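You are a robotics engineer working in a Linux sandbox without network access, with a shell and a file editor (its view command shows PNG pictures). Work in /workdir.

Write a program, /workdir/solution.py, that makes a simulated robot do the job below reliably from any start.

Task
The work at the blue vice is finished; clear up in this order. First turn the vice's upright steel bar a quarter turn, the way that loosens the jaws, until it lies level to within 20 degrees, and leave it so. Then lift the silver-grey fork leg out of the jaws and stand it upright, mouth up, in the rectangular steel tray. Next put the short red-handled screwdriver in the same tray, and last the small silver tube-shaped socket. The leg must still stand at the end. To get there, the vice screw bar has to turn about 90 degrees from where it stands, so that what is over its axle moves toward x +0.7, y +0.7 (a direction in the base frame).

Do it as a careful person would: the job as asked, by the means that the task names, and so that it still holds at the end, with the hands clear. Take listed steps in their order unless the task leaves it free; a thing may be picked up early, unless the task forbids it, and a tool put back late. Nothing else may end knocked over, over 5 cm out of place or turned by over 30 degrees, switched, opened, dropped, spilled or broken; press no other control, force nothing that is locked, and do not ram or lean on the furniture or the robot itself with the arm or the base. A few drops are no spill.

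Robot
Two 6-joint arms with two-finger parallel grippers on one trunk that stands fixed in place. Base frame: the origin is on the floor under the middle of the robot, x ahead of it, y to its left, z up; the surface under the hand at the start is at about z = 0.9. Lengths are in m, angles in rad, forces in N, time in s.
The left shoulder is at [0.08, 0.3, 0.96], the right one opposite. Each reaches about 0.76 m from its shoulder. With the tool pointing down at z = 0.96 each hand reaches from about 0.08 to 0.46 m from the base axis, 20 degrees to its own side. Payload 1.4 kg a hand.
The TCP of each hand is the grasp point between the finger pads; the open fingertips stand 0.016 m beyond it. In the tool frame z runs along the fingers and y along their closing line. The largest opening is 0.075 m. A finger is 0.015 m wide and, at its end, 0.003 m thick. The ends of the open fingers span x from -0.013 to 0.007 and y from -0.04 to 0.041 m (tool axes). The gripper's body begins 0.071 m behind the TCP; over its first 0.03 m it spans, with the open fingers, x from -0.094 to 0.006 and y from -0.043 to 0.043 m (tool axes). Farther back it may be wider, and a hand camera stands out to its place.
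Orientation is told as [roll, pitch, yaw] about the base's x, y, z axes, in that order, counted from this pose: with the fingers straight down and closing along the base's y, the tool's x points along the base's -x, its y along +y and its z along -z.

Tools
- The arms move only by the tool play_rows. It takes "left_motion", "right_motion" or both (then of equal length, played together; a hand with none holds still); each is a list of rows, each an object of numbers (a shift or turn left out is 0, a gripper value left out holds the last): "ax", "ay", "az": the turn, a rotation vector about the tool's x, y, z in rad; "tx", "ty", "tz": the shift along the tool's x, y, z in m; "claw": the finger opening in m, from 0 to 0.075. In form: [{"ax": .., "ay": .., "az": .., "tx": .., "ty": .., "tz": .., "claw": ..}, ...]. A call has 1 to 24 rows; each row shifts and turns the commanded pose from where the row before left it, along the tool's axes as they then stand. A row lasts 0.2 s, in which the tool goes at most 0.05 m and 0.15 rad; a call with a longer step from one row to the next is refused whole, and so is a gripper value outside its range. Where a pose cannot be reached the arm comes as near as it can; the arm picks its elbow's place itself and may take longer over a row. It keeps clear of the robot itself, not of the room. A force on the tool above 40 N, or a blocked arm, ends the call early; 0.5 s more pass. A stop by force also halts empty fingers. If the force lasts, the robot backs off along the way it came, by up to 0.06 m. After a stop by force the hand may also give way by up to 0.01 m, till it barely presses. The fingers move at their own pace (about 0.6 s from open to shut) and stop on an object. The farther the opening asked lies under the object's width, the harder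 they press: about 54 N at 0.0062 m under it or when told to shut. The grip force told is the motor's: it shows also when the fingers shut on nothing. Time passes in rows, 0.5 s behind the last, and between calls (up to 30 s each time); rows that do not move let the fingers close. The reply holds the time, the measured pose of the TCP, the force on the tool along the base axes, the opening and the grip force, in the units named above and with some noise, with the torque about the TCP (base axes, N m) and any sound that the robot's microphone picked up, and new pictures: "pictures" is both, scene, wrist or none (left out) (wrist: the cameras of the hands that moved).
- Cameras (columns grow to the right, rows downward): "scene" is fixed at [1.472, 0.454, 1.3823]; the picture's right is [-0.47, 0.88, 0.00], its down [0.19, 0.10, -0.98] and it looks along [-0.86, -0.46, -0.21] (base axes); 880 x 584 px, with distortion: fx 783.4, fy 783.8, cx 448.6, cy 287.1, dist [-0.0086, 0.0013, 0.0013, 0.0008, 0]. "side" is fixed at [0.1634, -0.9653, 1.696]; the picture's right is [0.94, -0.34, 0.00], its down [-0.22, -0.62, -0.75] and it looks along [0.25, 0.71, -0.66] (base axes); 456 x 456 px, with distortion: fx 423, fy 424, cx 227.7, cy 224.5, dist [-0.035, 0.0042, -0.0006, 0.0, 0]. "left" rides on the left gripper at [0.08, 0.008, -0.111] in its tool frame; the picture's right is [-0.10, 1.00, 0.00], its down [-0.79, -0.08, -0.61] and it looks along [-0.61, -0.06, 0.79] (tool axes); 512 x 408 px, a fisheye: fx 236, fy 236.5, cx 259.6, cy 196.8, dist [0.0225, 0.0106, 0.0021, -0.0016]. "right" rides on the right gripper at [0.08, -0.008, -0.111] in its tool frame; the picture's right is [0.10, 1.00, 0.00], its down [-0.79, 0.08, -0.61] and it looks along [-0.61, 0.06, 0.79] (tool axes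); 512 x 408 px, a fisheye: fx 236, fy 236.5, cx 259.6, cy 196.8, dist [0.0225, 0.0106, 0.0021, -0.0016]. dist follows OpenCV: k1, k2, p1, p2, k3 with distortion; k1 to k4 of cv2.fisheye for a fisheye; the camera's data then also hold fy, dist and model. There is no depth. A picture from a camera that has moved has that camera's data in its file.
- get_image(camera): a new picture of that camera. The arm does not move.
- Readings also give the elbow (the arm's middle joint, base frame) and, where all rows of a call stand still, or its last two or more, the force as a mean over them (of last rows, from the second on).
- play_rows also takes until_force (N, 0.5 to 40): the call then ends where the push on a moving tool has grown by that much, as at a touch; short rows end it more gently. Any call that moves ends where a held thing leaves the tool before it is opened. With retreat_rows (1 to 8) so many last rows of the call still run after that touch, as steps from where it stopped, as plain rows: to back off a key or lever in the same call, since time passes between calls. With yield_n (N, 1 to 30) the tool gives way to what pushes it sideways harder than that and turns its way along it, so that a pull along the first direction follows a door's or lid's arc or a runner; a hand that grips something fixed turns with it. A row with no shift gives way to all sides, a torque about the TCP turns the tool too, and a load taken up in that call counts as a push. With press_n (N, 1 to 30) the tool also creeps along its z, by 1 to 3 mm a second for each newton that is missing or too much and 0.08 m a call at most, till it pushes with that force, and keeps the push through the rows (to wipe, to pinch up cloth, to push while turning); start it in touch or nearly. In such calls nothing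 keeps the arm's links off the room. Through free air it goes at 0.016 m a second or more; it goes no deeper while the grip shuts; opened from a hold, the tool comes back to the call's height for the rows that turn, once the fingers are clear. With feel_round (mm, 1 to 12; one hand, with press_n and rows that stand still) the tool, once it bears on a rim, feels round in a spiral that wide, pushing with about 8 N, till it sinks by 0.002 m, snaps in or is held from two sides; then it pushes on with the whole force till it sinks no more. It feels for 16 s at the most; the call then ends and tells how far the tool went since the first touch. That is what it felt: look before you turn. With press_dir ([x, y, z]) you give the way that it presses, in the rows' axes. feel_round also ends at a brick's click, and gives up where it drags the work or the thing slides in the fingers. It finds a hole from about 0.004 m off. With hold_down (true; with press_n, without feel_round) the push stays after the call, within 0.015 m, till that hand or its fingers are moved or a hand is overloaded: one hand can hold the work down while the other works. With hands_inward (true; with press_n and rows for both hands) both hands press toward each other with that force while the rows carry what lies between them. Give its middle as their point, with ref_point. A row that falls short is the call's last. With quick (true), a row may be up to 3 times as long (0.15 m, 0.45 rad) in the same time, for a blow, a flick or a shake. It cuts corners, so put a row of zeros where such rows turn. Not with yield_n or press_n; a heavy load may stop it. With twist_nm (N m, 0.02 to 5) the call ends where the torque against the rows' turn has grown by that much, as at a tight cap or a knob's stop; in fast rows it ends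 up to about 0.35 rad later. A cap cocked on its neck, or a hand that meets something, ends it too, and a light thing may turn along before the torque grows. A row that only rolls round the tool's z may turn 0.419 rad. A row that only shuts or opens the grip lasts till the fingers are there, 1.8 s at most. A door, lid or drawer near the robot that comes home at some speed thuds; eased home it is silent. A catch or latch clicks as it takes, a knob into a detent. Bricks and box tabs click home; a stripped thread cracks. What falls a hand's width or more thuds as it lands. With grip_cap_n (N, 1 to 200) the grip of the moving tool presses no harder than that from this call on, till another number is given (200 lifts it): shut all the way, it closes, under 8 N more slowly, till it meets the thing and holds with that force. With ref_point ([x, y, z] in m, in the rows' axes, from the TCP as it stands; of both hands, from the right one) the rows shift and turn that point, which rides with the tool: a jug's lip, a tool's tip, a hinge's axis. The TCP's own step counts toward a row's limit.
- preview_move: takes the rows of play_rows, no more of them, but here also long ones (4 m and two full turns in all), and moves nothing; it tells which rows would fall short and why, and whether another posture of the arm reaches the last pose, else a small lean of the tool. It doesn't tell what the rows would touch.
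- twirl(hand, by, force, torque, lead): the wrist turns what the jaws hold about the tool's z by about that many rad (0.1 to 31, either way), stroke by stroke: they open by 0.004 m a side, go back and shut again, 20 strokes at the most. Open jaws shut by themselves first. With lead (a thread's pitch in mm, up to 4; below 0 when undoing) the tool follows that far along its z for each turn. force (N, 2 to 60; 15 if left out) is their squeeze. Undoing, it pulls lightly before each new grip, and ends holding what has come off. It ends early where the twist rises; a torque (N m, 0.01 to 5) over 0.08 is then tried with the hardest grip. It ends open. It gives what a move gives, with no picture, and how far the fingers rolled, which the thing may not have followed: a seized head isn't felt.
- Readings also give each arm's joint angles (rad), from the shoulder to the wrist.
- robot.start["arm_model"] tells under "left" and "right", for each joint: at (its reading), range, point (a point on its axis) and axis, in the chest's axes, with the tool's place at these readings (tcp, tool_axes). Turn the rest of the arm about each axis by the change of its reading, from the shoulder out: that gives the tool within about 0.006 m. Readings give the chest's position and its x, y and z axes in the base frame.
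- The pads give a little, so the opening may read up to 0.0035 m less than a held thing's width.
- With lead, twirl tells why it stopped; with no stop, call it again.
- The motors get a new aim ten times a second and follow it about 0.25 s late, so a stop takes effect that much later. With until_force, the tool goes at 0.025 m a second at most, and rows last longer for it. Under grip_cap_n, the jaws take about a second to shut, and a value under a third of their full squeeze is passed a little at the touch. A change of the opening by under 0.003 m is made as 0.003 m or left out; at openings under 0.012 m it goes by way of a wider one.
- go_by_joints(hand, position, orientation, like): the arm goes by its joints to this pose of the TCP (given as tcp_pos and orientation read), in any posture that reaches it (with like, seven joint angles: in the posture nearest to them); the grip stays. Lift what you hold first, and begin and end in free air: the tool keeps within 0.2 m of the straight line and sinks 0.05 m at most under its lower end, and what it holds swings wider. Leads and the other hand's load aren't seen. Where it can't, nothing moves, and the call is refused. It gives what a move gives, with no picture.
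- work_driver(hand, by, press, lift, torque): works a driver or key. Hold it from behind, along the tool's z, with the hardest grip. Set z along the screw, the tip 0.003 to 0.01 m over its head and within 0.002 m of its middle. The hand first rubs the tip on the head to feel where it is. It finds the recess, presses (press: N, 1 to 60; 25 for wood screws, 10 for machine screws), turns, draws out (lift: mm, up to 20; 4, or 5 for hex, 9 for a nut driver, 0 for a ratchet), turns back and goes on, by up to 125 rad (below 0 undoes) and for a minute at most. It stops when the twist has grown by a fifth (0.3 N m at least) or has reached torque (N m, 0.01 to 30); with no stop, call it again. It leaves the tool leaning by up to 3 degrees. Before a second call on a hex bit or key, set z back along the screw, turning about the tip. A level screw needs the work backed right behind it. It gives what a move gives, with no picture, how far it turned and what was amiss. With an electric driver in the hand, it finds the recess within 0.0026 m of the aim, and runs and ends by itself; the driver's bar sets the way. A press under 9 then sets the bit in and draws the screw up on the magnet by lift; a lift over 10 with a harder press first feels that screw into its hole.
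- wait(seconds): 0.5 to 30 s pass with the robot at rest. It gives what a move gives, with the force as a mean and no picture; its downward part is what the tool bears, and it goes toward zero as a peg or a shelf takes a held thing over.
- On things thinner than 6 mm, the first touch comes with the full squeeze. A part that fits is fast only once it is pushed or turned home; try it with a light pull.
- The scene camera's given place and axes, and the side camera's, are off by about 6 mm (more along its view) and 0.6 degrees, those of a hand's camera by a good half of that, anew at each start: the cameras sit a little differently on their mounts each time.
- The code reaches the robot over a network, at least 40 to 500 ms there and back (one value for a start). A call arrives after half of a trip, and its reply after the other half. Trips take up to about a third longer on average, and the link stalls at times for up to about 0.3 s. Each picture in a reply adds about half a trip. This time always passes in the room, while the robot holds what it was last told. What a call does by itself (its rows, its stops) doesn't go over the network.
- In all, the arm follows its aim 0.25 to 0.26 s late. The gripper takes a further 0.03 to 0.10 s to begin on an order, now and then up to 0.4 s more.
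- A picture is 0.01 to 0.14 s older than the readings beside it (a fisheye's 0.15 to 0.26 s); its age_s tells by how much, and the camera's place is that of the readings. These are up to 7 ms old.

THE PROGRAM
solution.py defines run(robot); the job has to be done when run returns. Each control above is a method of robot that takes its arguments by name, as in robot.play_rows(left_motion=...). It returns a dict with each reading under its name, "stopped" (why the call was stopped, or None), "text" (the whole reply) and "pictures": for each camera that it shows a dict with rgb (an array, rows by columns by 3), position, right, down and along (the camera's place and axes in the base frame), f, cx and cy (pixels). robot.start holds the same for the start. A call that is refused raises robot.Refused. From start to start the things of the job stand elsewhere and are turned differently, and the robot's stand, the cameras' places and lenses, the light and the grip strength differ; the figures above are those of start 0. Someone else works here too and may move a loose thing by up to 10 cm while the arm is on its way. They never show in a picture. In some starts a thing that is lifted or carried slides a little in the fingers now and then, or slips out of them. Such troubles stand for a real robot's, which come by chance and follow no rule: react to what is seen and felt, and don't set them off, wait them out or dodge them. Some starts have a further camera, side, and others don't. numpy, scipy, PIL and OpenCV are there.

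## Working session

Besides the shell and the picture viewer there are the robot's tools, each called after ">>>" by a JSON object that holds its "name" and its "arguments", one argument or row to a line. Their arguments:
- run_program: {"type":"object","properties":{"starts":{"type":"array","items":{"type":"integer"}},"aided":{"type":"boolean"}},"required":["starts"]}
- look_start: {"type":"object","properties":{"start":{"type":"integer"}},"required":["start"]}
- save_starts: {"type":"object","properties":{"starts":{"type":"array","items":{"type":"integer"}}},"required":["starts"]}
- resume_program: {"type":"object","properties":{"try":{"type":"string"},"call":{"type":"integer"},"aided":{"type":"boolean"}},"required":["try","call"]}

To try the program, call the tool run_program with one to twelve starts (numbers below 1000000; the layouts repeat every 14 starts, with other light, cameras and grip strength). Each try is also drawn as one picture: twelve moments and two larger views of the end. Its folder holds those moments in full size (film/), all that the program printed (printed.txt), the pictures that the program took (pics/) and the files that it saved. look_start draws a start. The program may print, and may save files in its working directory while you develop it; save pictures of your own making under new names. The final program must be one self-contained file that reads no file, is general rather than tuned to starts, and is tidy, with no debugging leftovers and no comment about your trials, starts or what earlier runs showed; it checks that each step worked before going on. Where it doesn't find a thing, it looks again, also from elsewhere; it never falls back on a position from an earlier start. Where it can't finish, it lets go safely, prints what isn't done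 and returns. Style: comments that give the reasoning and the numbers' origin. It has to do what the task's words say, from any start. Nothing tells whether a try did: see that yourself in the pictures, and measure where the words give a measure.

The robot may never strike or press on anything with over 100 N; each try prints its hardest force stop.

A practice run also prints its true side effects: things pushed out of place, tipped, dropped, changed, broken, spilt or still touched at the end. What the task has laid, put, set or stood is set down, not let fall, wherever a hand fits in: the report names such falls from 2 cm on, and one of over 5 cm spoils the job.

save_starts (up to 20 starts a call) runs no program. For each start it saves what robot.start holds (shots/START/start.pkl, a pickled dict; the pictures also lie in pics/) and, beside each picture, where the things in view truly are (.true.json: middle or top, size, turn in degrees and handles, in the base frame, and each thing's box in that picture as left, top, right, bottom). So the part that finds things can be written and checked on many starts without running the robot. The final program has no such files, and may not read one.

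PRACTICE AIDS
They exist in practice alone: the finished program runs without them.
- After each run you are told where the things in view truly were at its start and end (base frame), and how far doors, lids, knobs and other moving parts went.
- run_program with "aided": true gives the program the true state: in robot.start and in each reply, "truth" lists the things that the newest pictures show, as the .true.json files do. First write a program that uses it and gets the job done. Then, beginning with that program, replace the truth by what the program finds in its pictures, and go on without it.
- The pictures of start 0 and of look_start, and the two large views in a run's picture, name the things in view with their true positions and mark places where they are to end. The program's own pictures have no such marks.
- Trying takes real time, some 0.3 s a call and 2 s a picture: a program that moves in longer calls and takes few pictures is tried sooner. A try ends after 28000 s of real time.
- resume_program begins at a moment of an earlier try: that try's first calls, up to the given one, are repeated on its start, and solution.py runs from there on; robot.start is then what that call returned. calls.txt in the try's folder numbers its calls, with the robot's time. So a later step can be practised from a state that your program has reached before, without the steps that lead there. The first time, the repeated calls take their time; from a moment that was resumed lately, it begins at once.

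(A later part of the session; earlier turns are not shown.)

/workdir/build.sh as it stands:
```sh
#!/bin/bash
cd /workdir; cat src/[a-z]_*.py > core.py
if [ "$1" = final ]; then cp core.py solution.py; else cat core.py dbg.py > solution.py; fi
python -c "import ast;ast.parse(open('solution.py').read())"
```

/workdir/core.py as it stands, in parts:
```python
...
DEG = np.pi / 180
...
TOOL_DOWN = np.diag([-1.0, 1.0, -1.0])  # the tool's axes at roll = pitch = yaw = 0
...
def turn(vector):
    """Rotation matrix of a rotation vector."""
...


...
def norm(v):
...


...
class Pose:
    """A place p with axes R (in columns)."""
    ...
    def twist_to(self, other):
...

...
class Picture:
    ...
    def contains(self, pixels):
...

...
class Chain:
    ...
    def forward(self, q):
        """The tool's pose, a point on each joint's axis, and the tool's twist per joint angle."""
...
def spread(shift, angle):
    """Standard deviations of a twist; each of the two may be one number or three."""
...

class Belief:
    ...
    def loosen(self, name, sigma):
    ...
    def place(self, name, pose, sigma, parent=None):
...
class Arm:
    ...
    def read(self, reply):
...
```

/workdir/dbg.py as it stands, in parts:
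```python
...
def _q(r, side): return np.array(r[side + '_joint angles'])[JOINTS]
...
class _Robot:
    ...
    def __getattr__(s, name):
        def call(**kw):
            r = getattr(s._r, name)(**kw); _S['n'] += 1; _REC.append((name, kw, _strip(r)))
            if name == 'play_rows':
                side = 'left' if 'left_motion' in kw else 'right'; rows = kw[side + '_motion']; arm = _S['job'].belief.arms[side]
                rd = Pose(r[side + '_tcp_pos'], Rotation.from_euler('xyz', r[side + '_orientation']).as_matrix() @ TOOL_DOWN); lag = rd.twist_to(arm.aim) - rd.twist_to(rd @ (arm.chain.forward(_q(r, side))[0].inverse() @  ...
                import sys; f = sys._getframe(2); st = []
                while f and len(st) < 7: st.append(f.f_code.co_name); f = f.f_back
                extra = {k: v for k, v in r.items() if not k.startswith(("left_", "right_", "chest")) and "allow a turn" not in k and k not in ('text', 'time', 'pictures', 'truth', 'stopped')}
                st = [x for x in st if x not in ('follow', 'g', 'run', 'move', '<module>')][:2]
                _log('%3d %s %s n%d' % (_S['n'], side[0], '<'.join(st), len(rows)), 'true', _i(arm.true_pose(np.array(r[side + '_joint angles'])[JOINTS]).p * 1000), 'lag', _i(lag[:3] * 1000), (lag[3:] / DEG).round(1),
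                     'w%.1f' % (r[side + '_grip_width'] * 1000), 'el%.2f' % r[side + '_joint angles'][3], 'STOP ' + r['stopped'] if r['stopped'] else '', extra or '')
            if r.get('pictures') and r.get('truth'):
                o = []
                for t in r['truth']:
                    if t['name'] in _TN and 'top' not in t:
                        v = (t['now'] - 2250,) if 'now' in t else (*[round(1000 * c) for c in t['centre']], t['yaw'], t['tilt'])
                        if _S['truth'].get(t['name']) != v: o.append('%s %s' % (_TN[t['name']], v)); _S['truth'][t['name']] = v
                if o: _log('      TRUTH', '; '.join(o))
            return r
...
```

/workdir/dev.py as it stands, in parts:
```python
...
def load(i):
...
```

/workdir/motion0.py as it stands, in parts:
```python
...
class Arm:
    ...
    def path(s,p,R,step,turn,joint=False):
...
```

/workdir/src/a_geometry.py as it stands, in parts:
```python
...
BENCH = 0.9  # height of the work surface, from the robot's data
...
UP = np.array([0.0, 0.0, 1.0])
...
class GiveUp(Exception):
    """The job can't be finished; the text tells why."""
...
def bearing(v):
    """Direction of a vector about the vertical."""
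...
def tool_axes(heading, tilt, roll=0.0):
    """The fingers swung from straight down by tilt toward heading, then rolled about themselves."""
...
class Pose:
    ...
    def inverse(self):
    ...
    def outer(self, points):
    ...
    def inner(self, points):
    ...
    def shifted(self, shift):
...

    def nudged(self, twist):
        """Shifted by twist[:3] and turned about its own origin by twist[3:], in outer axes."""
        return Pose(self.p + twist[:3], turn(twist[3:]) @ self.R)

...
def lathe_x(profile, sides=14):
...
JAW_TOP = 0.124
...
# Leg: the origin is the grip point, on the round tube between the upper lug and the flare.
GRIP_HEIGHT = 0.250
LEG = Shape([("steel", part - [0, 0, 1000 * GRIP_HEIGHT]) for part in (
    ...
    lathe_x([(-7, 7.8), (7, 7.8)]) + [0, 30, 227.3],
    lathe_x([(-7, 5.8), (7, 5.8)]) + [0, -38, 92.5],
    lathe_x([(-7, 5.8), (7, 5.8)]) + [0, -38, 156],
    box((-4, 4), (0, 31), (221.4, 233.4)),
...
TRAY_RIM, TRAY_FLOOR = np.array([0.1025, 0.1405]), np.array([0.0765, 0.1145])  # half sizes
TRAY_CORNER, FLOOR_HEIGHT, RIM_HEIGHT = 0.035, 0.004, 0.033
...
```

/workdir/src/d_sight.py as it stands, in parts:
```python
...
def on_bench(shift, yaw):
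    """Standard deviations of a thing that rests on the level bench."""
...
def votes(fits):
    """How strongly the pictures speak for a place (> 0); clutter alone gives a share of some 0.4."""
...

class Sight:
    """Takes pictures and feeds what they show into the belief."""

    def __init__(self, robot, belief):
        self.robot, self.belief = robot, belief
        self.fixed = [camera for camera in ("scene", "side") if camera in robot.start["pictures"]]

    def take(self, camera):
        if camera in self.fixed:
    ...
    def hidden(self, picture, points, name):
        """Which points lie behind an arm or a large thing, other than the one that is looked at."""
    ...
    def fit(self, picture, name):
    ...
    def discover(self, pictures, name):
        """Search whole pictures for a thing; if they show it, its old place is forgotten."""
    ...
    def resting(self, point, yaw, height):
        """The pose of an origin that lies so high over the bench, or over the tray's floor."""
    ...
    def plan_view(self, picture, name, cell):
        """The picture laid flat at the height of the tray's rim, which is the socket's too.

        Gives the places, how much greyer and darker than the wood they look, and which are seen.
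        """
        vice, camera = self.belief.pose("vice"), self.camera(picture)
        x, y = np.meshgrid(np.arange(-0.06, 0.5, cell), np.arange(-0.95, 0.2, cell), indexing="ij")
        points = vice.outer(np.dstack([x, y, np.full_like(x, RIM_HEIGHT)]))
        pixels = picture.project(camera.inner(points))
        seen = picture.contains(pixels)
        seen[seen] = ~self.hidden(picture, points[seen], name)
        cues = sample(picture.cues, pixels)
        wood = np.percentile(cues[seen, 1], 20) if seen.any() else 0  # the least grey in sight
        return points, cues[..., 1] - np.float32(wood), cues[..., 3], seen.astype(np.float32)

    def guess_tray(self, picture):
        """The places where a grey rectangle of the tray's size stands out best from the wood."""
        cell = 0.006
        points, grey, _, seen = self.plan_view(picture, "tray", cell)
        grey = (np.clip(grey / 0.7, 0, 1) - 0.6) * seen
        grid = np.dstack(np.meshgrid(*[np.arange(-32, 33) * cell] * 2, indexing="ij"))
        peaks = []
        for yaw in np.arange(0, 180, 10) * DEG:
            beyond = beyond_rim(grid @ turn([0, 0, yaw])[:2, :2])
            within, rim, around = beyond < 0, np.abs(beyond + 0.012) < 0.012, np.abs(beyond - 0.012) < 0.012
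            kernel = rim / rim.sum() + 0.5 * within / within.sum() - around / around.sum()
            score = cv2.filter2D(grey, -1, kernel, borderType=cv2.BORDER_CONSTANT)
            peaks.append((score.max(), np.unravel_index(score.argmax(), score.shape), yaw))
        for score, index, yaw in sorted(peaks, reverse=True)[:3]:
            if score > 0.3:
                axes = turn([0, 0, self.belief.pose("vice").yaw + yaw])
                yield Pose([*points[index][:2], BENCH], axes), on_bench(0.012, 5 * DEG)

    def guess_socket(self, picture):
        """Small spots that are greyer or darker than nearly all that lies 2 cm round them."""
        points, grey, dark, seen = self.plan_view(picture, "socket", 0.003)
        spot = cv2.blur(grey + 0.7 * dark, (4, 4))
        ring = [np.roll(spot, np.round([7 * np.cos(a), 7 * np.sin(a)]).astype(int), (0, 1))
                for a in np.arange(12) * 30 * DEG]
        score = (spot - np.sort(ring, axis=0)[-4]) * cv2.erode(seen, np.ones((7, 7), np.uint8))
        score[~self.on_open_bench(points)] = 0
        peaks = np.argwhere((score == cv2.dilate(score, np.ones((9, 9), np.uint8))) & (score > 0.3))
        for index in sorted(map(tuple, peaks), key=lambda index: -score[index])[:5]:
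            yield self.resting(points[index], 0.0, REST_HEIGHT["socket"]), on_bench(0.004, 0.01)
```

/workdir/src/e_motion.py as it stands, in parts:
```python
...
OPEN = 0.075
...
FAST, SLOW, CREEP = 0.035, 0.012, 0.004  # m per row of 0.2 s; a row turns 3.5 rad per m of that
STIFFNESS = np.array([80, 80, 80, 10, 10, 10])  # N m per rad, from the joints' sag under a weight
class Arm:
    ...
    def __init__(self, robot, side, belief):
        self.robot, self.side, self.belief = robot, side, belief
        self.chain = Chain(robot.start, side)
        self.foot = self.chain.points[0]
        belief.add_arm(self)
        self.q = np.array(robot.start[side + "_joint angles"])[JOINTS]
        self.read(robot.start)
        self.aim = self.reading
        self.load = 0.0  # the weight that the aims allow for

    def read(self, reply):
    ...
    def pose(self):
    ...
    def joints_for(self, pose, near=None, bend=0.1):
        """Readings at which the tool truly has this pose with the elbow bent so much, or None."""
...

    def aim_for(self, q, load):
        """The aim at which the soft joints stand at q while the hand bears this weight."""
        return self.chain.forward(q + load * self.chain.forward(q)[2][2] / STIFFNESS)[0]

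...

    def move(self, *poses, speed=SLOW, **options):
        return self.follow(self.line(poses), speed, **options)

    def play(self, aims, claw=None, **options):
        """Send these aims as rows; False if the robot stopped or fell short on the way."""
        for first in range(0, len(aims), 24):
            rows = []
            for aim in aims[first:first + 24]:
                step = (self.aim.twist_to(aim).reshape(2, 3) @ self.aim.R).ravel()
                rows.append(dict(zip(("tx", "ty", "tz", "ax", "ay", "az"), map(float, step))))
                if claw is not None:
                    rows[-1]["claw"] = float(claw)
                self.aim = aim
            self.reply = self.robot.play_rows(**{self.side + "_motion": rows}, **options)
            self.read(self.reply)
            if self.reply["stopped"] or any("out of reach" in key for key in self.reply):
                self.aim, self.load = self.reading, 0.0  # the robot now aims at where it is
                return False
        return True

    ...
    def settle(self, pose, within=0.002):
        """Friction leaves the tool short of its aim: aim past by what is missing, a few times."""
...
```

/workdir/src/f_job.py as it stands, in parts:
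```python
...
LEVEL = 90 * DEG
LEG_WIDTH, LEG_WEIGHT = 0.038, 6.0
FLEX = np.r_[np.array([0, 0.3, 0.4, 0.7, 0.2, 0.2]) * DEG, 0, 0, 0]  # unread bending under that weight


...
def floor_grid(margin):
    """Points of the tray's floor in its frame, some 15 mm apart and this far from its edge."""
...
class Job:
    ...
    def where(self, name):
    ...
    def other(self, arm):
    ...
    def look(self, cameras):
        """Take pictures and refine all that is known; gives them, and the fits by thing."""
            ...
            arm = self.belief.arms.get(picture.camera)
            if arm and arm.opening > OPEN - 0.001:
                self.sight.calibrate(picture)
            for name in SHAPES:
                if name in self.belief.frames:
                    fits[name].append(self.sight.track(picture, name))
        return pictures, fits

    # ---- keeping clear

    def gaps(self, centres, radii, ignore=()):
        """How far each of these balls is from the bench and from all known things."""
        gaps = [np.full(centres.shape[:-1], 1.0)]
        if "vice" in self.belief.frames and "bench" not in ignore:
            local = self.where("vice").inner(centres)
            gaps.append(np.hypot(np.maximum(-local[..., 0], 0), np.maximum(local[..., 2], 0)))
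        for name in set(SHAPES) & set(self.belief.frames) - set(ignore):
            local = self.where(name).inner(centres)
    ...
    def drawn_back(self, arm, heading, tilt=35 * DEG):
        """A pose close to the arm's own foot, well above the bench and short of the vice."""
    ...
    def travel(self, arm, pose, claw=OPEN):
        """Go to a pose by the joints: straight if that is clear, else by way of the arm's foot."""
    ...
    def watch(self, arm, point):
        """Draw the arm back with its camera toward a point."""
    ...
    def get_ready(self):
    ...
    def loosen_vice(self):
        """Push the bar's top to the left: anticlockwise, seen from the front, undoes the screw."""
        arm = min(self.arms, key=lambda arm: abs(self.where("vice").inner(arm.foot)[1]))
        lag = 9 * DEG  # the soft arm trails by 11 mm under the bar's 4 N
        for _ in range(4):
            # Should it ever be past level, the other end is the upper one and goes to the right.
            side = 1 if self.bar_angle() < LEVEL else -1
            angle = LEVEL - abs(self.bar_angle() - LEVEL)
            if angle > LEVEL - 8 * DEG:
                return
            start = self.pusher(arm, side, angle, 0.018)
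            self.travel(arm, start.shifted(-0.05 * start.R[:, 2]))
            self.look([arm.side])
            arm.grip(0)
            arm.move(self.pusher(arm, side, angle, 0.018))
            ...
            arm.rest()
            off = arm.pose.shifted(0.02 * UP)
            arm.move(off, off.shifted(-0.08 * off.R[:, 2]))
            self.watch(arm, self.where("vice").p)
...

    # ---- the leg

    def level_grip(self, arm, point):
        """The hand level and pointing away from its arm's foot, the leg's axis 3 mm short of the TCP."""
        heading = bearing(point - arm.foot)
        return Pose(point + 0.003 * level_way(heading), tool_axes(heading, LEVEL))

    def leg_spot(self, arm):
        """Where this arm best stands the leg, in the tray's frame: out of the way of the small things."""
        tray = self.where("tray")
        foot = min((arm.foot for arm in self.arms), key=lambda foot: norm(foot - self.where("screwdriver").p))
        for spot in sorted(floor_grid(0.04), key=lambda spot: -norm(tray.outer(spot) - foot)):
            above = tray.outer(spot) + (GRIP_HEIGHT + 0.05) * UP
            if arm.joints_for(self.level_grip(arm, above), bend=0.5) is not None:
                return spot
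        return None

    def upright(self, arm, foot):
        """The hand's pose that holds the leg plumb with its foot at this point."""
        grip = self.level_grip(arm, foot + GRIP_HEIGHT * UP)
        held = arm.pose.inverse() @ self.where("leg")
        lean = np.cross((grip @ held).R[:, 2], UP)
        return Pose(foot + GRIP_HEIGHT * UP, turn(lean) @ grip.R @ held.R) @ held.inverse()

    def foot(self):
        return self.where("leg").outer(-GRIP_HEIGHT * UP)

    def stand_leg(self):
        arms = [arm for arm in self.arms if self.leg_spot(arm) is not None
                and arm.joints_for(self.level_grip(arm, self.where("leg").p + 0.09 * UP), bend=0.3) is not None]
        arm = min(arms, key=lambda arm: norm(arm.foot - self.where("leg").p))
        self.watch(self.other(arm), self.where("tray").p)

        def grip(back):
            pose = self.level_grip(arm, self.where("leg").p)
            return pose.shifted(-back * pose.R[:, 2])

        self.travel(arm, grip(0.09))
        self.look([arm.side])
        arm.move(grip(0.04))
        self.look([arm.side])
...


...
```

```bash
cd /workdir && cat > t10.py <<'E'
import pickle,numpy as np,sys,glob
exec(open('core.py').read())
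np.set_printoptions(precision=0,suppress=True,linewidth=220)
def rd(r,s): return Pose(r[s+'_tcp_pos'],Rotation.from_euler('xyz',r[s+'_orientation']).as_matrix()@TOOL_DOWN)
for d in sys.argv[1:]:
    R=pickle.load(open(d+'/rec.pkl','rb')); s='left'
    aim=rd(R[0][2],s); last=aim; t=0; print('==',d)
    for i,(n,kw,r) in enumerate(R):
        if n!='play_rows' or s+'_motion' not in kw: continue
        a0=aim
        for row in kw[s+'_motion']:
            aim=aim@Pose([row.get(k,0) for k in('tx','ty','tz')],turn([row.get(k,0) for k in('ax','ay','az')]))
        now=rd(r,s); lag=now.twist_to(aim); lag0=last.twist_to(a0)
        if (norm(lag[:3])>.04 or r['stopped']) and (norm(aim.p-a0.p)>.0005 or r['stopped']):
            print(i,'n%d'%len(kw[s+'_motion']),'asked',(aim.p-a0.p)*1e3,'moved',(now.p-last.p)*1e3,'lag0 %.0f lag %.0f %.1f'%(norm(lag0[:3])*1e3,norm(lag[:3])*1e3,norm(lag[3:])/DEG),'F',np.array(r[s+'_force']),r['stopped'] or '')
        last=now
        if r['stopped']: aim=now
E
python t10.py runs/010_start12 runs/005_start1 runs/006_start1 | cut -c1-170
```

```text
== runs/010_start12
34 n24 asked [-27.   5. 137.] moved [-5.  1. 10.] lag0 23 lag 142 26.1 F [ -8.   1. -21.] 
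40 n24 asked [ 103. -215.  -47.] moved [  99. -214.  -28.] lag0 105 lag 85 14.2 F [-10.   4. -11.] 
41 n4 asked [ 22. -23. -20.] moved [ 20. -22. -23.] lag0 85 lag 87 14.0 F [ -9.   5. -13.] 
46 n7 asked [-18.   5.   7.] moved [-11.  -0.  -0.] lag0 87 lag 96 14.7 F [ 9. -4. -2.] 
47 n5 asked [ 1. -0. -6.] moved [ 0. -0. -7.] lag0 96 lag 97 14.9 F [ 8. -4. -2.] 
48 n10 asked [-1.  0. 12.] moved [-2.  1. 21.] lag0 97 lag 88 13.8 F [ -6.   2. -10.] 
49 n4 asked [  1.  -1. -10.] moved [  2.  -0. -16.] lag0 88 lag 95 14.9 F [ 7. -3. -2.] 
50 n5 asked [  1.  -1. -10.] moved [  2.  -1. -11.] lag0 95 lag 97 15.0 F [16. -7.  2.] 
51 n9 asked [-1.  0. 13.] moved [-2.  1. 19.] lag0 97 lag 91 13.9 F [ -4.   2. -11.] 
52 n4 asked [ 1. -0. -6.] moved [-1. -1.  0.] lag0 91 lag 85 13.9 F [12. -4.  2.] 
53 n6 asked [-1.  1. 12.] moved [-1.  3. 16.] lag0 85 lag 81 13.2 F [-16.   7. -17.] 
54 n5 asked [  1.  -1. -10.] moved [  2.  -2. -13.] lag0 81 lag 84 13.9 F [ 4. -2. -2.] 
55 n4 asked [  1.  -0. -10.] moved [  3.  -2. -20.] lag0 84 lag 94 15.0 F [ 6. -3. -2.] 
56 n9 asked [-1.  0. 13.] moved [-2.  1. 20.] lag0 94 lag 86 13.6 F [-6.  2. -9.] 
57 n4 asked [ 1. -0. -6.] moved [-0. -2. -6.] lag0 86 lag 86 13.9 F [ 5. -1. -2.] 
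58 n7 asked [-1.  1. 12.] moved [-1.  1. 18.] lag0 86 lag 81 13.3 F [-14.   7. -15.] 
59 n5 asked [  1.  -1. -10.] moved [  2.  -1. -18.] lag0 81 lag 90 14.4 F [ 8. -3. -1.] 
60 n5 asked [  1.  -0. -10.] moved [ -1.   1. -52.] lag0 90 lag 131 21.8 F [-0. -0.  0.] stopped in row 5 (left hand): the arm was blocked; the commanded pose is now the 
61 n18 asked [ 1. -1. 63.] moved [ 2. -1. 17.] lag0 0 lag 45 6.5 F [11. -5.  1.] 
62 n12 asked [ 0. -0. -6.] moved [ 2. -0. -5.] lag0 45 lag 44 6.5 F [ 4. -2. -4.] 
64 n10 asked [  0.  -0. -10.] moved [  1.  -1. -11.] lag0 40 lag 41 6.1 F [ 3. -2. -3.] 
65 n10 asked [  0.  -0. -10.] moved [  2.  -1. -16.] lag0 41 lag 47 6.7 F [ 7. -3. -2.] 
66 n17 asked [-0.  0. 13.] moved [-2.  1. 16.] lag0 47 lag 44 6.1 F [-5.  2. -9.] 
68 n16 asked [-0.  0. 13.] moved [-1.  1. 13.] lag0 40 lag 40 5.7 F [ -8.   4. -10.] 
69 n10 asked [  0.  -0. -10.] moved [  1.  -1. -11.] lag0 40 lag 41 6.2 F [ 3. -2. -3.] 
70 n10 asked [  0.  -0. -10.] moved [  2.  -1. -15.] lag0 41 lag 46 6.7 F [10. -4. -0.] 
72 n11 asked [ 0. -0. -6.] moved [  0.  -1. -10.] lag0 39 lag 43 6.4 F [ 5. -2. -2.] 
74 n9 asked [  0.  -0. -10.] moved [  1.  -0. -14.] lag0 38 lag 41 6.4 F [ 4. -2. -2.] 
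75 n11 asked [  0.  -0. -10.] moved [  2.  -2. -16.] lag0 41 lag 48 6.8 F [ 7. -4. -2.] 
== runs/005_start1
77 n22 asked [-4. -0. 80.] moved [ 2. -1. 46.] lag0 32 lag 66 12.3 F [ -3.   2. -10.] 
82 n24 asked [ 139. -180.  -49.] moved [ 139. -181.  -60.] lag0 66 lag 78 12.6 F [ -5.   3. -10.] 
83 n7 asked [ 61. -24. -38.] moved [ 60. -24. -32.] lag0 78 lag 72 11.6 F [-10.   4. -11.] 
88 n12 asked [-9.  5. 10.] moved [  1.   0. -12.] lag0 72 lag 95 14.2 F [-4.  2. -1.] stopped in row 12 (left hand): the arm was blocked; the commanded pose is now the me
91 n3 asked [-3.  1. 15.] moved [-0.  1.  1.] lag0 28 lag 42 5.0 F [ 4. -2. -3.] 
96 n9 asked [-9.  6.  1.] moved [-9.  4.  0.] lag0 43 lag 43 6.1 F [ 8. -4. -2.] 
101 n6 asked [   2.   -0. -112.] moved [-3. -1. -6.] lag0 43 lag 64 10.9 F [ 4. -0.  4.] Traceback (most recent call last):
  File "/workdir/t10.py", line 6, in <module>
    R=pickle.load(open(d+'/rec.pkl','rb')); s='left'
                  ~~~~^^^^^^^^^^^^^^^^^^^
FileNotFoundError: [Errno 2] No such file or directory: 'runs/006_start1/rec.pkl'
```

```bash
cd /workdir && python - <<'E'
import re
s=open('src/e_motion.py').read()
a=s.index('    def aim_for(self, q, load):'); b=s.index('    def move(self')
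s=s[:a]+'''    def aim_for(self, q, load=0.0):
        """The aim at which the soft joints stand at q while the hand bears this weight."""
        return self.chain.forward(q + load * self.chain.forward(q)[2][2] / STIFFNESS)[0]

    def follow(self, path, speed, weight=0.0, **options):
        """Play a joint path, eased at both ends; a weight is taken up before it and put down after it."""
        if path is None:
            raise GiveUp(f"the {self.side} arm can't reach where it has to go")
        states = np.array([np.r_[path[0], 0]] + [np.r_[q, weight] for q in path] + [np.r_[path[-1], 0]])
        aims = [self.aim_for(state[:6], state[6]) for state in states]
        twists = np.array([a.twist_to(b) for a, b in zip(aims, aims[1:])])
        marks = np.r_[0, np.cumsum(np.maximum(norm(twists[:, :3]), norm(twists[:, 3:]) / 3.5) + 1e-9)]
        count = int(marks[-1] / speed) + 3
        steps = np.minimum(np.minimum(np.arange(count) + 1, count - np.arange(count)), 3)
        along = np.cumsum(steps) / steps.sum()
        states = np.transpose([np.interp(along * marks[-1], marks, column) for column in states.T])
        # The last aim lies a little off the path's beginning; that gap is closed on the way.
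        gap = aims[0].twist_to(self.aim)
        return self.play([self.aim_for(state[:6], state[6]).nudged(gap * (1 - share))
                          for state, share in zip(states, along)], **options)

'''+s[b:]
s=s.replace("        self.load = 0.0  # the weight that the aims allow for\n","")
s=s.replace("self.aim, self.load = self.reading, 0.0  # the robot","self.aim = self.reading  # the robot")
open('src/e_motion.py','w').write(s)

s=open('src/a_geometry.py').read()
s=s.replace("GRIP_HEIGHT = 0.250","GRIP_HEIGHT = 0.255")
s=s.replace("lathe_x([(-7, 5.8), (7, 5.8)]) + [0, -38, 92.5]","lathe_x([(-7, 5.8), (7, 5.8)]) + [0, -36, 92.5]").replace("lathe_x([(-7, 5.8), (7, 5.8)]) + [0, -38, 156]","lathe_x([(-7, 5.8), (7, 5.8)]) + [0, -36, 156]")
s=s.replace('''    def nudged(self, twist):''','''    def backed(self, distance):
        """Moved back along its own z, as a hand is before it reaches in."""
        return self.shifted(-distance * self.R[:, 2])

    def nudged(self, twist):''')
open('src/a_geometry.py','w').write(s)

s=open('dbg.py').read()
s=s.replace(" - rd.twist_to(rd @ (arm.chain.forward(_q(r, side))[0].inverse() @ arm.aim_for(_q(r, side), arm.load)))","")
open('dbg.py','w').write(s)

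s=open('src/f_job.py').read()
a=s.index('    # ---- the leg')
s=s[:a]+'''    # ---- the leg

    def level_grip(self, arm, point):
        """The hand level and pointing away from its arm's foot, with the TCP at this point."""
        return Pose(point, tool_axes(bearing(point - arm.foot), LEVEL))

    def leg_spot(self, arm):
        """Where this arm best stands the leg: on the tray's floor, out of the way of the small things."""
        foot = min((arm.foot for arm in self.arms), key=lambda foot: norm(foot - self.where("screwdriver").p))
        for spot in sorted(self.where("tray").outer(floor_grid(0.04)), key=lambda spot: -norm(spot - foot)):
            if arm.joints_for(self.level_grip(arm, spot + (GRIP_HEIGHT + 0.07) * UP), bend=0.4) is not None:
                return spot
        return None

    def leg_foot(self):
        return self.where("leg").outer(-GRIP_HEIGHT * UP)

    def upright(self, arm, foot):
        """The hand's pose that holds the leg plumb with its foot at this point."""
        grip = self.level_grip(arm, foot + GRIP_HEIGHT * UP)
        held = arm.pose.inverse() @ self.where("leg")
        lean = np.cross((grip @ held).R[:, 2], UP)
        return Pose(grip.p, turn(lean) @ grip.R @ held.R) @ held.inverse()

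    def grip_leg(self, arm):
        """Take the leg just under its flare: there it hangs plumb and can't slide down."""
        def grip(back, high):
            return self.level_grip(arm, self.where("leg").p + high * UP).backed(back)

        for _ in range(3):
            # The left finger comes in 7 mm high, which keeps it 20 mm over the lug.
            self.travel(arm, grip(0.09, 0.007))
            self.look([arm.side])
            arm.move(grip(0.04, 0.007))
            arm.settle(grip(0.04, 0.007))
            self.look([arm.side])
            arm.move(grip(0.005, 0.007), grip(-0.004, 0.0), speed=CREEP)  # it stops some 4 mm short
            self.belief.loosen("leg", spread(0.002, 0.5 * DEG))
            fits = self.look([arm.side])[1]["leg"]
            if seen(fits) and norm(arm.pose.inner(self.where("leg").p)) < 0.01:
                arm.grip(0)
                if abs(arm.opening - LEG_WIDTH) < 0.005:
                    held = arm.pose.inverse() @ self.where("leg")
                    self.belief.place("leg", Pose(held.p * [1, 0, 1], held.R), spread(0.002, DEG), arm.side)
                    return
                arm.grip(OPEN)
            arm.move(grip(0.005, 0.007), grip(0.09, 0.007))
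        raise GiveUp("the leg can't be gripped")

    def carry_leg(self, arm):
        """Lift the leg and set it on its spot, in one slow call.

        The leg's weight bends the arm by 8 cm.  At the end of a call the robot may take so much
        for a blocked arm and let it sink, so no call ends with the leg in the air.
        """
        vice, foot, spot = self.where("vice"), self.leg_foot(), self.leg_spot(arm)
        if spot is None:
            raise GiveUp("the tray is out of reach")
        # The bending is known to 15 mm; the foot passes 35 mm over jaws and rim.
        if vice.inner(foot)[1] > -0.07:
            way = [arm.pose.shifted((BENCH + JAW_TOP + 0.035 - foot[2]) * UP),
                   self.upright(arm, vice.outer([0.03, -0.115, JAW_TOP + 0.035]))]
        else:
            way = [arm.pose.shifted((BENCH + RIM_HEIGHT + 0.035 - foot[2]) * UP)]
        way += [self.upright(arm, spot + high * UP) for high in (RIM_HEIGHT + 0.035, -0.005)]
        arm.move(*way, speed=0.04, weight=LEG_WEIGHT, until_force=40)  # that slows it to 25 mm/s
        if abs(arm.opening - LEG_WIDTH) > 0.008:
            raise GiveUp("the leg has slipped from the fingers")

    def held_leg_stands(self, arm):
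        """Look whether the held leg's foot is on the tray's floor, and set the leg plumb over it."""
        for _ in range(4):
            # Between the pads it may have slid (tool x) and, above all, swung (about tool y).
            self.belief.loosen("leg", spread((0.003, 0.001, 0.002), (DEG, 2.5 * DEG, DEG)))
            if not seen(self.find("tray", [self.other(arm)])["leg"]):
                continue
            foot = self.where("tray").inner(self.leg_foot())
            if (np.abs(foot[:2]) > TRAY_FLOOR - 0.026).any() or foot[2] > FLOOR_HEIGHT + 0.012:
                return False
            if self.where("leg").lean < 2 * DEG:  # it would tip over at 7 degrees
                return True
            arm.settle(self.upright(arm, self.leg_foot()))
        return False

    def let_go_of_leg(self, arm):
        standing = self.sight.resting(self.leg_foot(), self.where("leg").yaw, GRIP_HEIGHT)
        self.belief.place("leg", standing, on_bench(0.003, 4 * DEG))
        arm.grip(OPEN)
        clear = self.level_grip(arm, standing.p + 0.015 * UP)
        arm.move(clear, clear.backed(0.09), speed=CREEP)

    def stand_leg(self):
        self.find("tray", self.arms)
        leg = self.where("leg").p
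        arms = [arm for arm in self.arms if self.leg_spot(arm) is not None
                and arm.joints_for(self.level_grip(arm, leg + 0.1 * UP), bend=0.3) is not None]
        if not arms:
            raise GiveUp("neither arm reaches both the leg and the tray")
        arm = min(arms, key=lambda arm: norm(arm.foot - leg))
        self.watch(self.other(arm), self.where("tray").p)
        self.grip_leg(arm)
        self.find("tray", [self.other(arm)])
        for _ in range(3):
            self.carry_leg(arm)
            if self.held_leg_stands(arm):
                break
        self.let_go_of_leg(arm)
        if not seen(self.look(self.cameras)[1]["leg"]):
            raise GiveUp("the leg doesn't stand")
        self.watch(arm, self.where("tray").p)


def run(robot):
    job = Job(robot)
    try:
        job.get_ready()
        job.loosen_vice()
        job.stand_leg()
    except (GiveUp, robot.Refused) as why:
        print("Not done:", why)
'''
s=s.replace('''    # ---- keeping clear
''','''    def find(self, name, free):
        """Make sure of a thing's place: where it was, else anywhere in sight, else from elsewhere.

        The free arms may be moved for that.  Gives the last fits by thing.
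        """
        if name in self.belief.frames:  # it may have been nudged
            self.belief.loosen(name, spread((0.002, 0.002, 0), (0, 0, DEG)))
        for heading in (None, -0.2, 0.4, -0.7):
            for arm in free if heading is not None else []:
                self.travel(arm, self.drawn_back(arm, heading))
            pictures, fits = self.look(self.cameras)
            if seen(fits[name]) or self.sight.discover(pictures, name):
                return fits
        raise GiveUp(f"the {name} can't be found")

    # ---- keeping clear
''')
s=s.replace("start.shifted(-0.05 * start.R[:, 2])","start.backed(0.05)").replace("off.shifted(-0.08 * off.R[:, 2])","off.backed(0.08)")
s=s.replace("LEG_WIDTH, LEG_WEIGHT = 0.038, 6.0\nFLEX = np.r_[np.array([0, 0.3, 0.4, 0.7, 0.2, 0.2]) * DEG, 0, 0, 0]  # unread bending under that weight\n","LEG_WIDTH, LEG_WEIGHT = 0.039, 6.2\n")
open('src/f_job.py','w').write(s)
s=open('src/d_sight.py').read()
s=s.replace('''class Sight:''','''def seen(fits):
    return any(fit.trusted for fit in fits) and votes(fits) > 0


class Sight:''')
s=s.replace("seen = picture.contains(pixels)\n        seen[seen] = ~self.hidden(picture, points[seen], name)","shown = picture.contains(pixels)\n        shown[shown] = ~self.hidden(picture, points[shown], name)")
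s=s.replace("np.percentile(cues[seen, 1], 20) if seen.any()","np.percentile(cues[shown, 1], 20) if shown.any()").replace("seen.astype(np.float32)","shown.astype(np.float32)")
s=s.replace("grey, _, seen = self","grey, _, shown = self").replace("- 0.6) * seen","- 0.6) * shown").replace("grey, dark, seen = self","grey, dark, shown = self").replace("cv2.erode(seen,","cv2.erode(shown,")
open('src/d_sight.py','w').write(s)
E
grep -n "seen" src/d_sight.py; ./build.sh && echo ok
```

```text
14:    """How far points in the tray's frame lie outside its outline, seen from above (inside: < 0)."""
29:def seen(fits):
180:        Gives the places, how much greyer and darker than the wood they look, and which are seen.
ok
```

>>> {"name": "run_program", "arguments": {
  "starts": [12,0],
  "aided": true
}}

```text
start 12: the program ran to its end; ended at 86 s after 44 calls; force stops 0; side effects: fork leg is still touched; picture: runs/011_start12/film.png
truly, at the start (base frame, m): vice screw bar middle [0.439, 0.27, 0.946], turned to 2250.0 degrees (shut 0.0, open 200.0); fork leg middle [0.531, 0.27, 1.124], turned 0.0 degrees; small steel tray top [0.701, -0.038, 0.904], turned 6.0 degrees; red screwdriver middle [0.667, -0.275, 0.912], turned 107.0 degrees; small steel tray middle [0.701, -0.038, 0.916], turned 6.0 degrees; 16 mm socket middle [0.649, -0.403, 0.916], turned 110.0 degrees; vice jaw middle [0.514, 0.27, 0.97], slid to 0.0375 (shut 0.0, open 0.08); new oil seal middle [0.22, 0.63, 0.755], turned 0.0 degrees; oil bottle cap middle [0.51, 0.68, 0.935], turned -20.0 degrees; fork oil bottle middle [0.51, 0.68, 0.845], turned -20.0 degrees
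truly, at the end (base frame, m): vice screw bar middle [0.438, 0.27, 0.946], turned to 2337.6 degrees (shut 0.0, open 200.0); fork leg middle [0.53, 0.271, 1.124], turned 0.0 degrees; small steel tray top [0.701, -0.038, 0.904], turned 6.0 degrees; red screwdriver middle [0.667, -0.275, 0.912], turned 107.0 degrees; small steel tray middle [0.701, -0.038, 0.916], turned 6.0 degrees; 16 mm socket middle [0.649, -0.403, 0.916], turned 110.0 degrees; vice jaw middle [0.513, 0.27, 0.97], slid to 0.039 (shut 0.0, open 0.08)
truly, parts that move: vice screw bar turns from 0 (shut) to 200 (open) degrees: 2250 at the start, 2250 to 2337.6 on the way, 2337.6 at the end; vice jaw slides from 0 (shut) to 80 (open) mm: 37.5 at the start, 37.5 to 39 on the way, 39 at the end
Not done: the tray is out of reach

start 0: the program ran to its end; ended at 0 s after 0 calls; force stops 0; side effects: none; picture: runs/011_start0/film.png
truly, at the start (base frame, m): vice screw bar middle [0.502, -0.049, 0.946], turned to 2250.0 degrees (shut 0.0, open 200.0); fork leg middle [0.566, -0.114, 1.124], turned -45.0 degrees; small steel tray top [0.518, -0.366, 0.904], turned 83.0 degrees; red screwdriver middle [0.394, -0.617, 0.912], turned -89.0 degrees; small steel tray middle [0.518, -0.366, 0.916], turned 83.0 degrees; 16 mm socket middle [0.31, -0.533, 0.916], turned -96.0 degrees; spare battery middle [0.495, -0.707, 0.97], turned -135.0 degrees; spare battery release key middle [0.457, -0.745, 0.959], turned to -0.0 degrees (shut 0.0, open 12.0); battery charger middle [0.495, -0.707, 0.926], turned -135.0 degrees; left workbench drawer middle [0.512, -0.471, 0.778], slid to 0.0 (shut 0.0, open 0.415); new oil seal middle [0.566, 0.396, 0.755], turned -45.0 degrees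; new oil seal middle [0.601, 0.361, 0.755], turned -45.0 degrees; dust seal middle [0.608, 0.438, 0.756], turned -45.0 degrees
truly, at the end (base frame, m): vice screw bar middle [0.502, -0.049, 0.946], turned to 2250.0 degrees (shut 0.0, open 200.0); fork leg middle [0.566, -0.114, 1.124], turned -45.0 degrees; small steel tray top [0.518, -0.366, 0.904], turned 83.0 degrees; red screwdriver middle [0.394, -0.617, 0.912], turned -89.0 degrees; small steel tray middle [0.518, -0.366, 0.916], turned 83.0 degrees; 16 mm socket middle [0.31, -0.533, 0.916], turned -96.0 degrees; spare battery middle [0.495, -0.707, 0.97], turned -135.0 degrees; spare battery release key middle [0.457, -0.745, 0.959], turned to -0.0 degrees (shut 0.0, open 12.0); battery charger middle [0.495, -0.707, 0.926], turned -135.0 degrees; left workbench drawer middle [0.512, -0.471, 0.778], slid to 0.0 (shut 0.0, open 0.415); new oil seal middle [0.566, 0.396, 0.755], turned -45.0 degrees; new oil seal middle [0.601, 0.361, 0.755], turned -45.0 degrees; dust seal middle [0.608, 0.438, 0.756], turned -45.0 degrees
truly, parts that move: vice screw bar turns from 0 (shut) to 200 (open) degrees: 2250 at the start, 2250 to 2250 on the way, 2250 at the end; spare battery release key turns from 0 (shut) to 12 (open) degrees: -0 at the start, -0 to -0 on the way, -0 at the end; left workbench drawer slides from 0 (shut) to 415 (open) mm: 0 at the start, 0 to 0 on the way, 0 at the end
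Not done: the left arm can't reach where it has to go
```

```bash
cd /workdir && ls shots | tr '\n' ' '; echo; cat lay.py | head -40; ls shots/0 shots/0/pics; python - <<'E'
import pickle,json,numpy as np
for k in range(14):
    try: st=pickle.load(open(f'shots/{k}/start.pkl','rb'))
    except Exception as e: print(k,e); continue
    print(k,st['left_tcp_pos'],st['left_orientation'],st['right_tcp_pos'],st['right_orientation'],list(st['pictures']))
print(st['arm_model']['left']['range'])
E
```

```text
0 1 10 11 12 13 14 15 16 17 18 19 2 3 4 5 6 7 8 9 
from dev import *
for i in range(20):
    s,th=load(i);o,R=viceframe(th)
    f=lambda n:(np.array(th[n]['centre'][:2]).round(3).tolist(),round(th[n]['yaw']))
    g=lambda n:((np.array(th[n]['centre'])-o)@R)[:2].round(3).tolist()
    print(i,'leg',f('fork leg'),'tray',f('small steel tray'),g('small steel tray'),'drv',f('red screwdriver'),'sock',f('16 mm socket')[0],'L',np.round(s['left_tcp_pos'],2),'R',np.round(s['right_tcp_pos'],2))
s,th=load(1)
for n,t in th.items(): print(n,{k:v for k,v in t.items() if k not in('name','box')})
print(s['arm_model']['left'])
shots/0:
pics
start.pkl

shots/0/pics:
000_left.json
000_left.png
000_left.true.json
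000_right.json
000_right.png
000_right.true.json
000_scene.json
000_scene.png
000_scene.true.json
000_side.json
000_side.png
000_side.true.json
0 [0.3059, 0.2982, 1.0336] [-0.007, -0.004, -0.009] [0.2367, -0.463, 1.0345] [-0.01, 0.002, -0.005] ['scene', 'right', 'left', 'side']
1 [0.3795, 0.4106, 0.8863] [-0.002, -0.012, 0.002] [0.3969, -0.3, 0.8844] [0.007, 0.0, 0.0] ['scene', 'right', 'left', 'side']
2 [0.3055, 0.2978, 1.0329] [-0.007, -0.002, -0.009] [0.2377, -0.4611, 1.0339] [0.002, -0.005, -0.007] ['scene', 'right', 'left', 'side']
3 [0.3034, 0.2984, 0.8939] [-0.003, 0.009, -0.005] [0.3984, -0.3009, 0.8839] [0.007, -0.005, 0.0] ['scene', 'right', 'left', 'side']
4 [0.379, 0.408, 0.8865] [0.005, -0.004, -0.011] [0.3974, -0.3007, 0.8845] [0.007, -0.004, -0.002] ['scene', 'right', 'left', 'side']
5 [0.3783, 0.4078, 0.8865] [-0.005, -0.005, -0.003] [0.3983, -0.2993, 0.8843] [0.005, -0.005, 0.006] ['scene', 'right', 'left', 'side']
6 [0.3782, 0.4088, 0.8854] [0.005, 0.0, -0.011] [0.398, -0.301, 0.8844] [0.007, -0.003, 0.0] ['scene', 'right', 'left', 'side']
7 [0.3778, 0.4089, 0.8863] [-0.005, -0.003, 0.007] [0.3967, -0.3024, 0.8841] [-0.006, 0.002, 0.0] ['scene', 'right', 'left', 'side']
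8 [0.3047, 0.3003, 0.8847] [-0.007, 0.002, 0.0] [0.3974, -0.3001, 0.8845] [-0.009, -0.002, 0.01] ['scene', 'right', 'left', 'side']
9 [0.3785, 0.4111, 0.8858] [0.003, -0.007, 0.002] [0.3045, -0.3002, 0.8842] [0.007, 0.005, 0.002] ['scene', 'right', 'left', 'side']
10 [0.3807, 0.4088, 0.8869] [0.007, -0.012, -0.009] [0.3977, -0.3012, 0.8853] [-0.005, -0.003, 0.003] ['scene', 'right', 'left', 'side']
11 [0.3841, 0.4097, 0.8915] [0.011, -0.019, -0.011] [0.3985, -0.3001, 0.8853] [-0.005, -0.007, 0.007] ['scene', 'right', 'left', 'side']
12 [0.3034, 0.3024, 0.8872] [0.007, 0.007, -0.002] [0.3973, -0.3004, 0.8844] [0.007, -0.002, 0.0] ['scene', 'right', 'left', 'side']
13 [0.3788, 0.4077, 0.8863] [0.003, -0.004, -0.01] [0.3982, -0.3002, 0.8847] [0.009, -0.005, 0.002] ['scene', 'right', 'left', 'side']
[[-2.58309, 3.01942], [-1.53589, 2.05949], [0.0, 0.0], [0.03491, 3.05433], [-1.53589, 1.53589], [0.03491, 3.10669], [-2.05949, 2.05949]]
```

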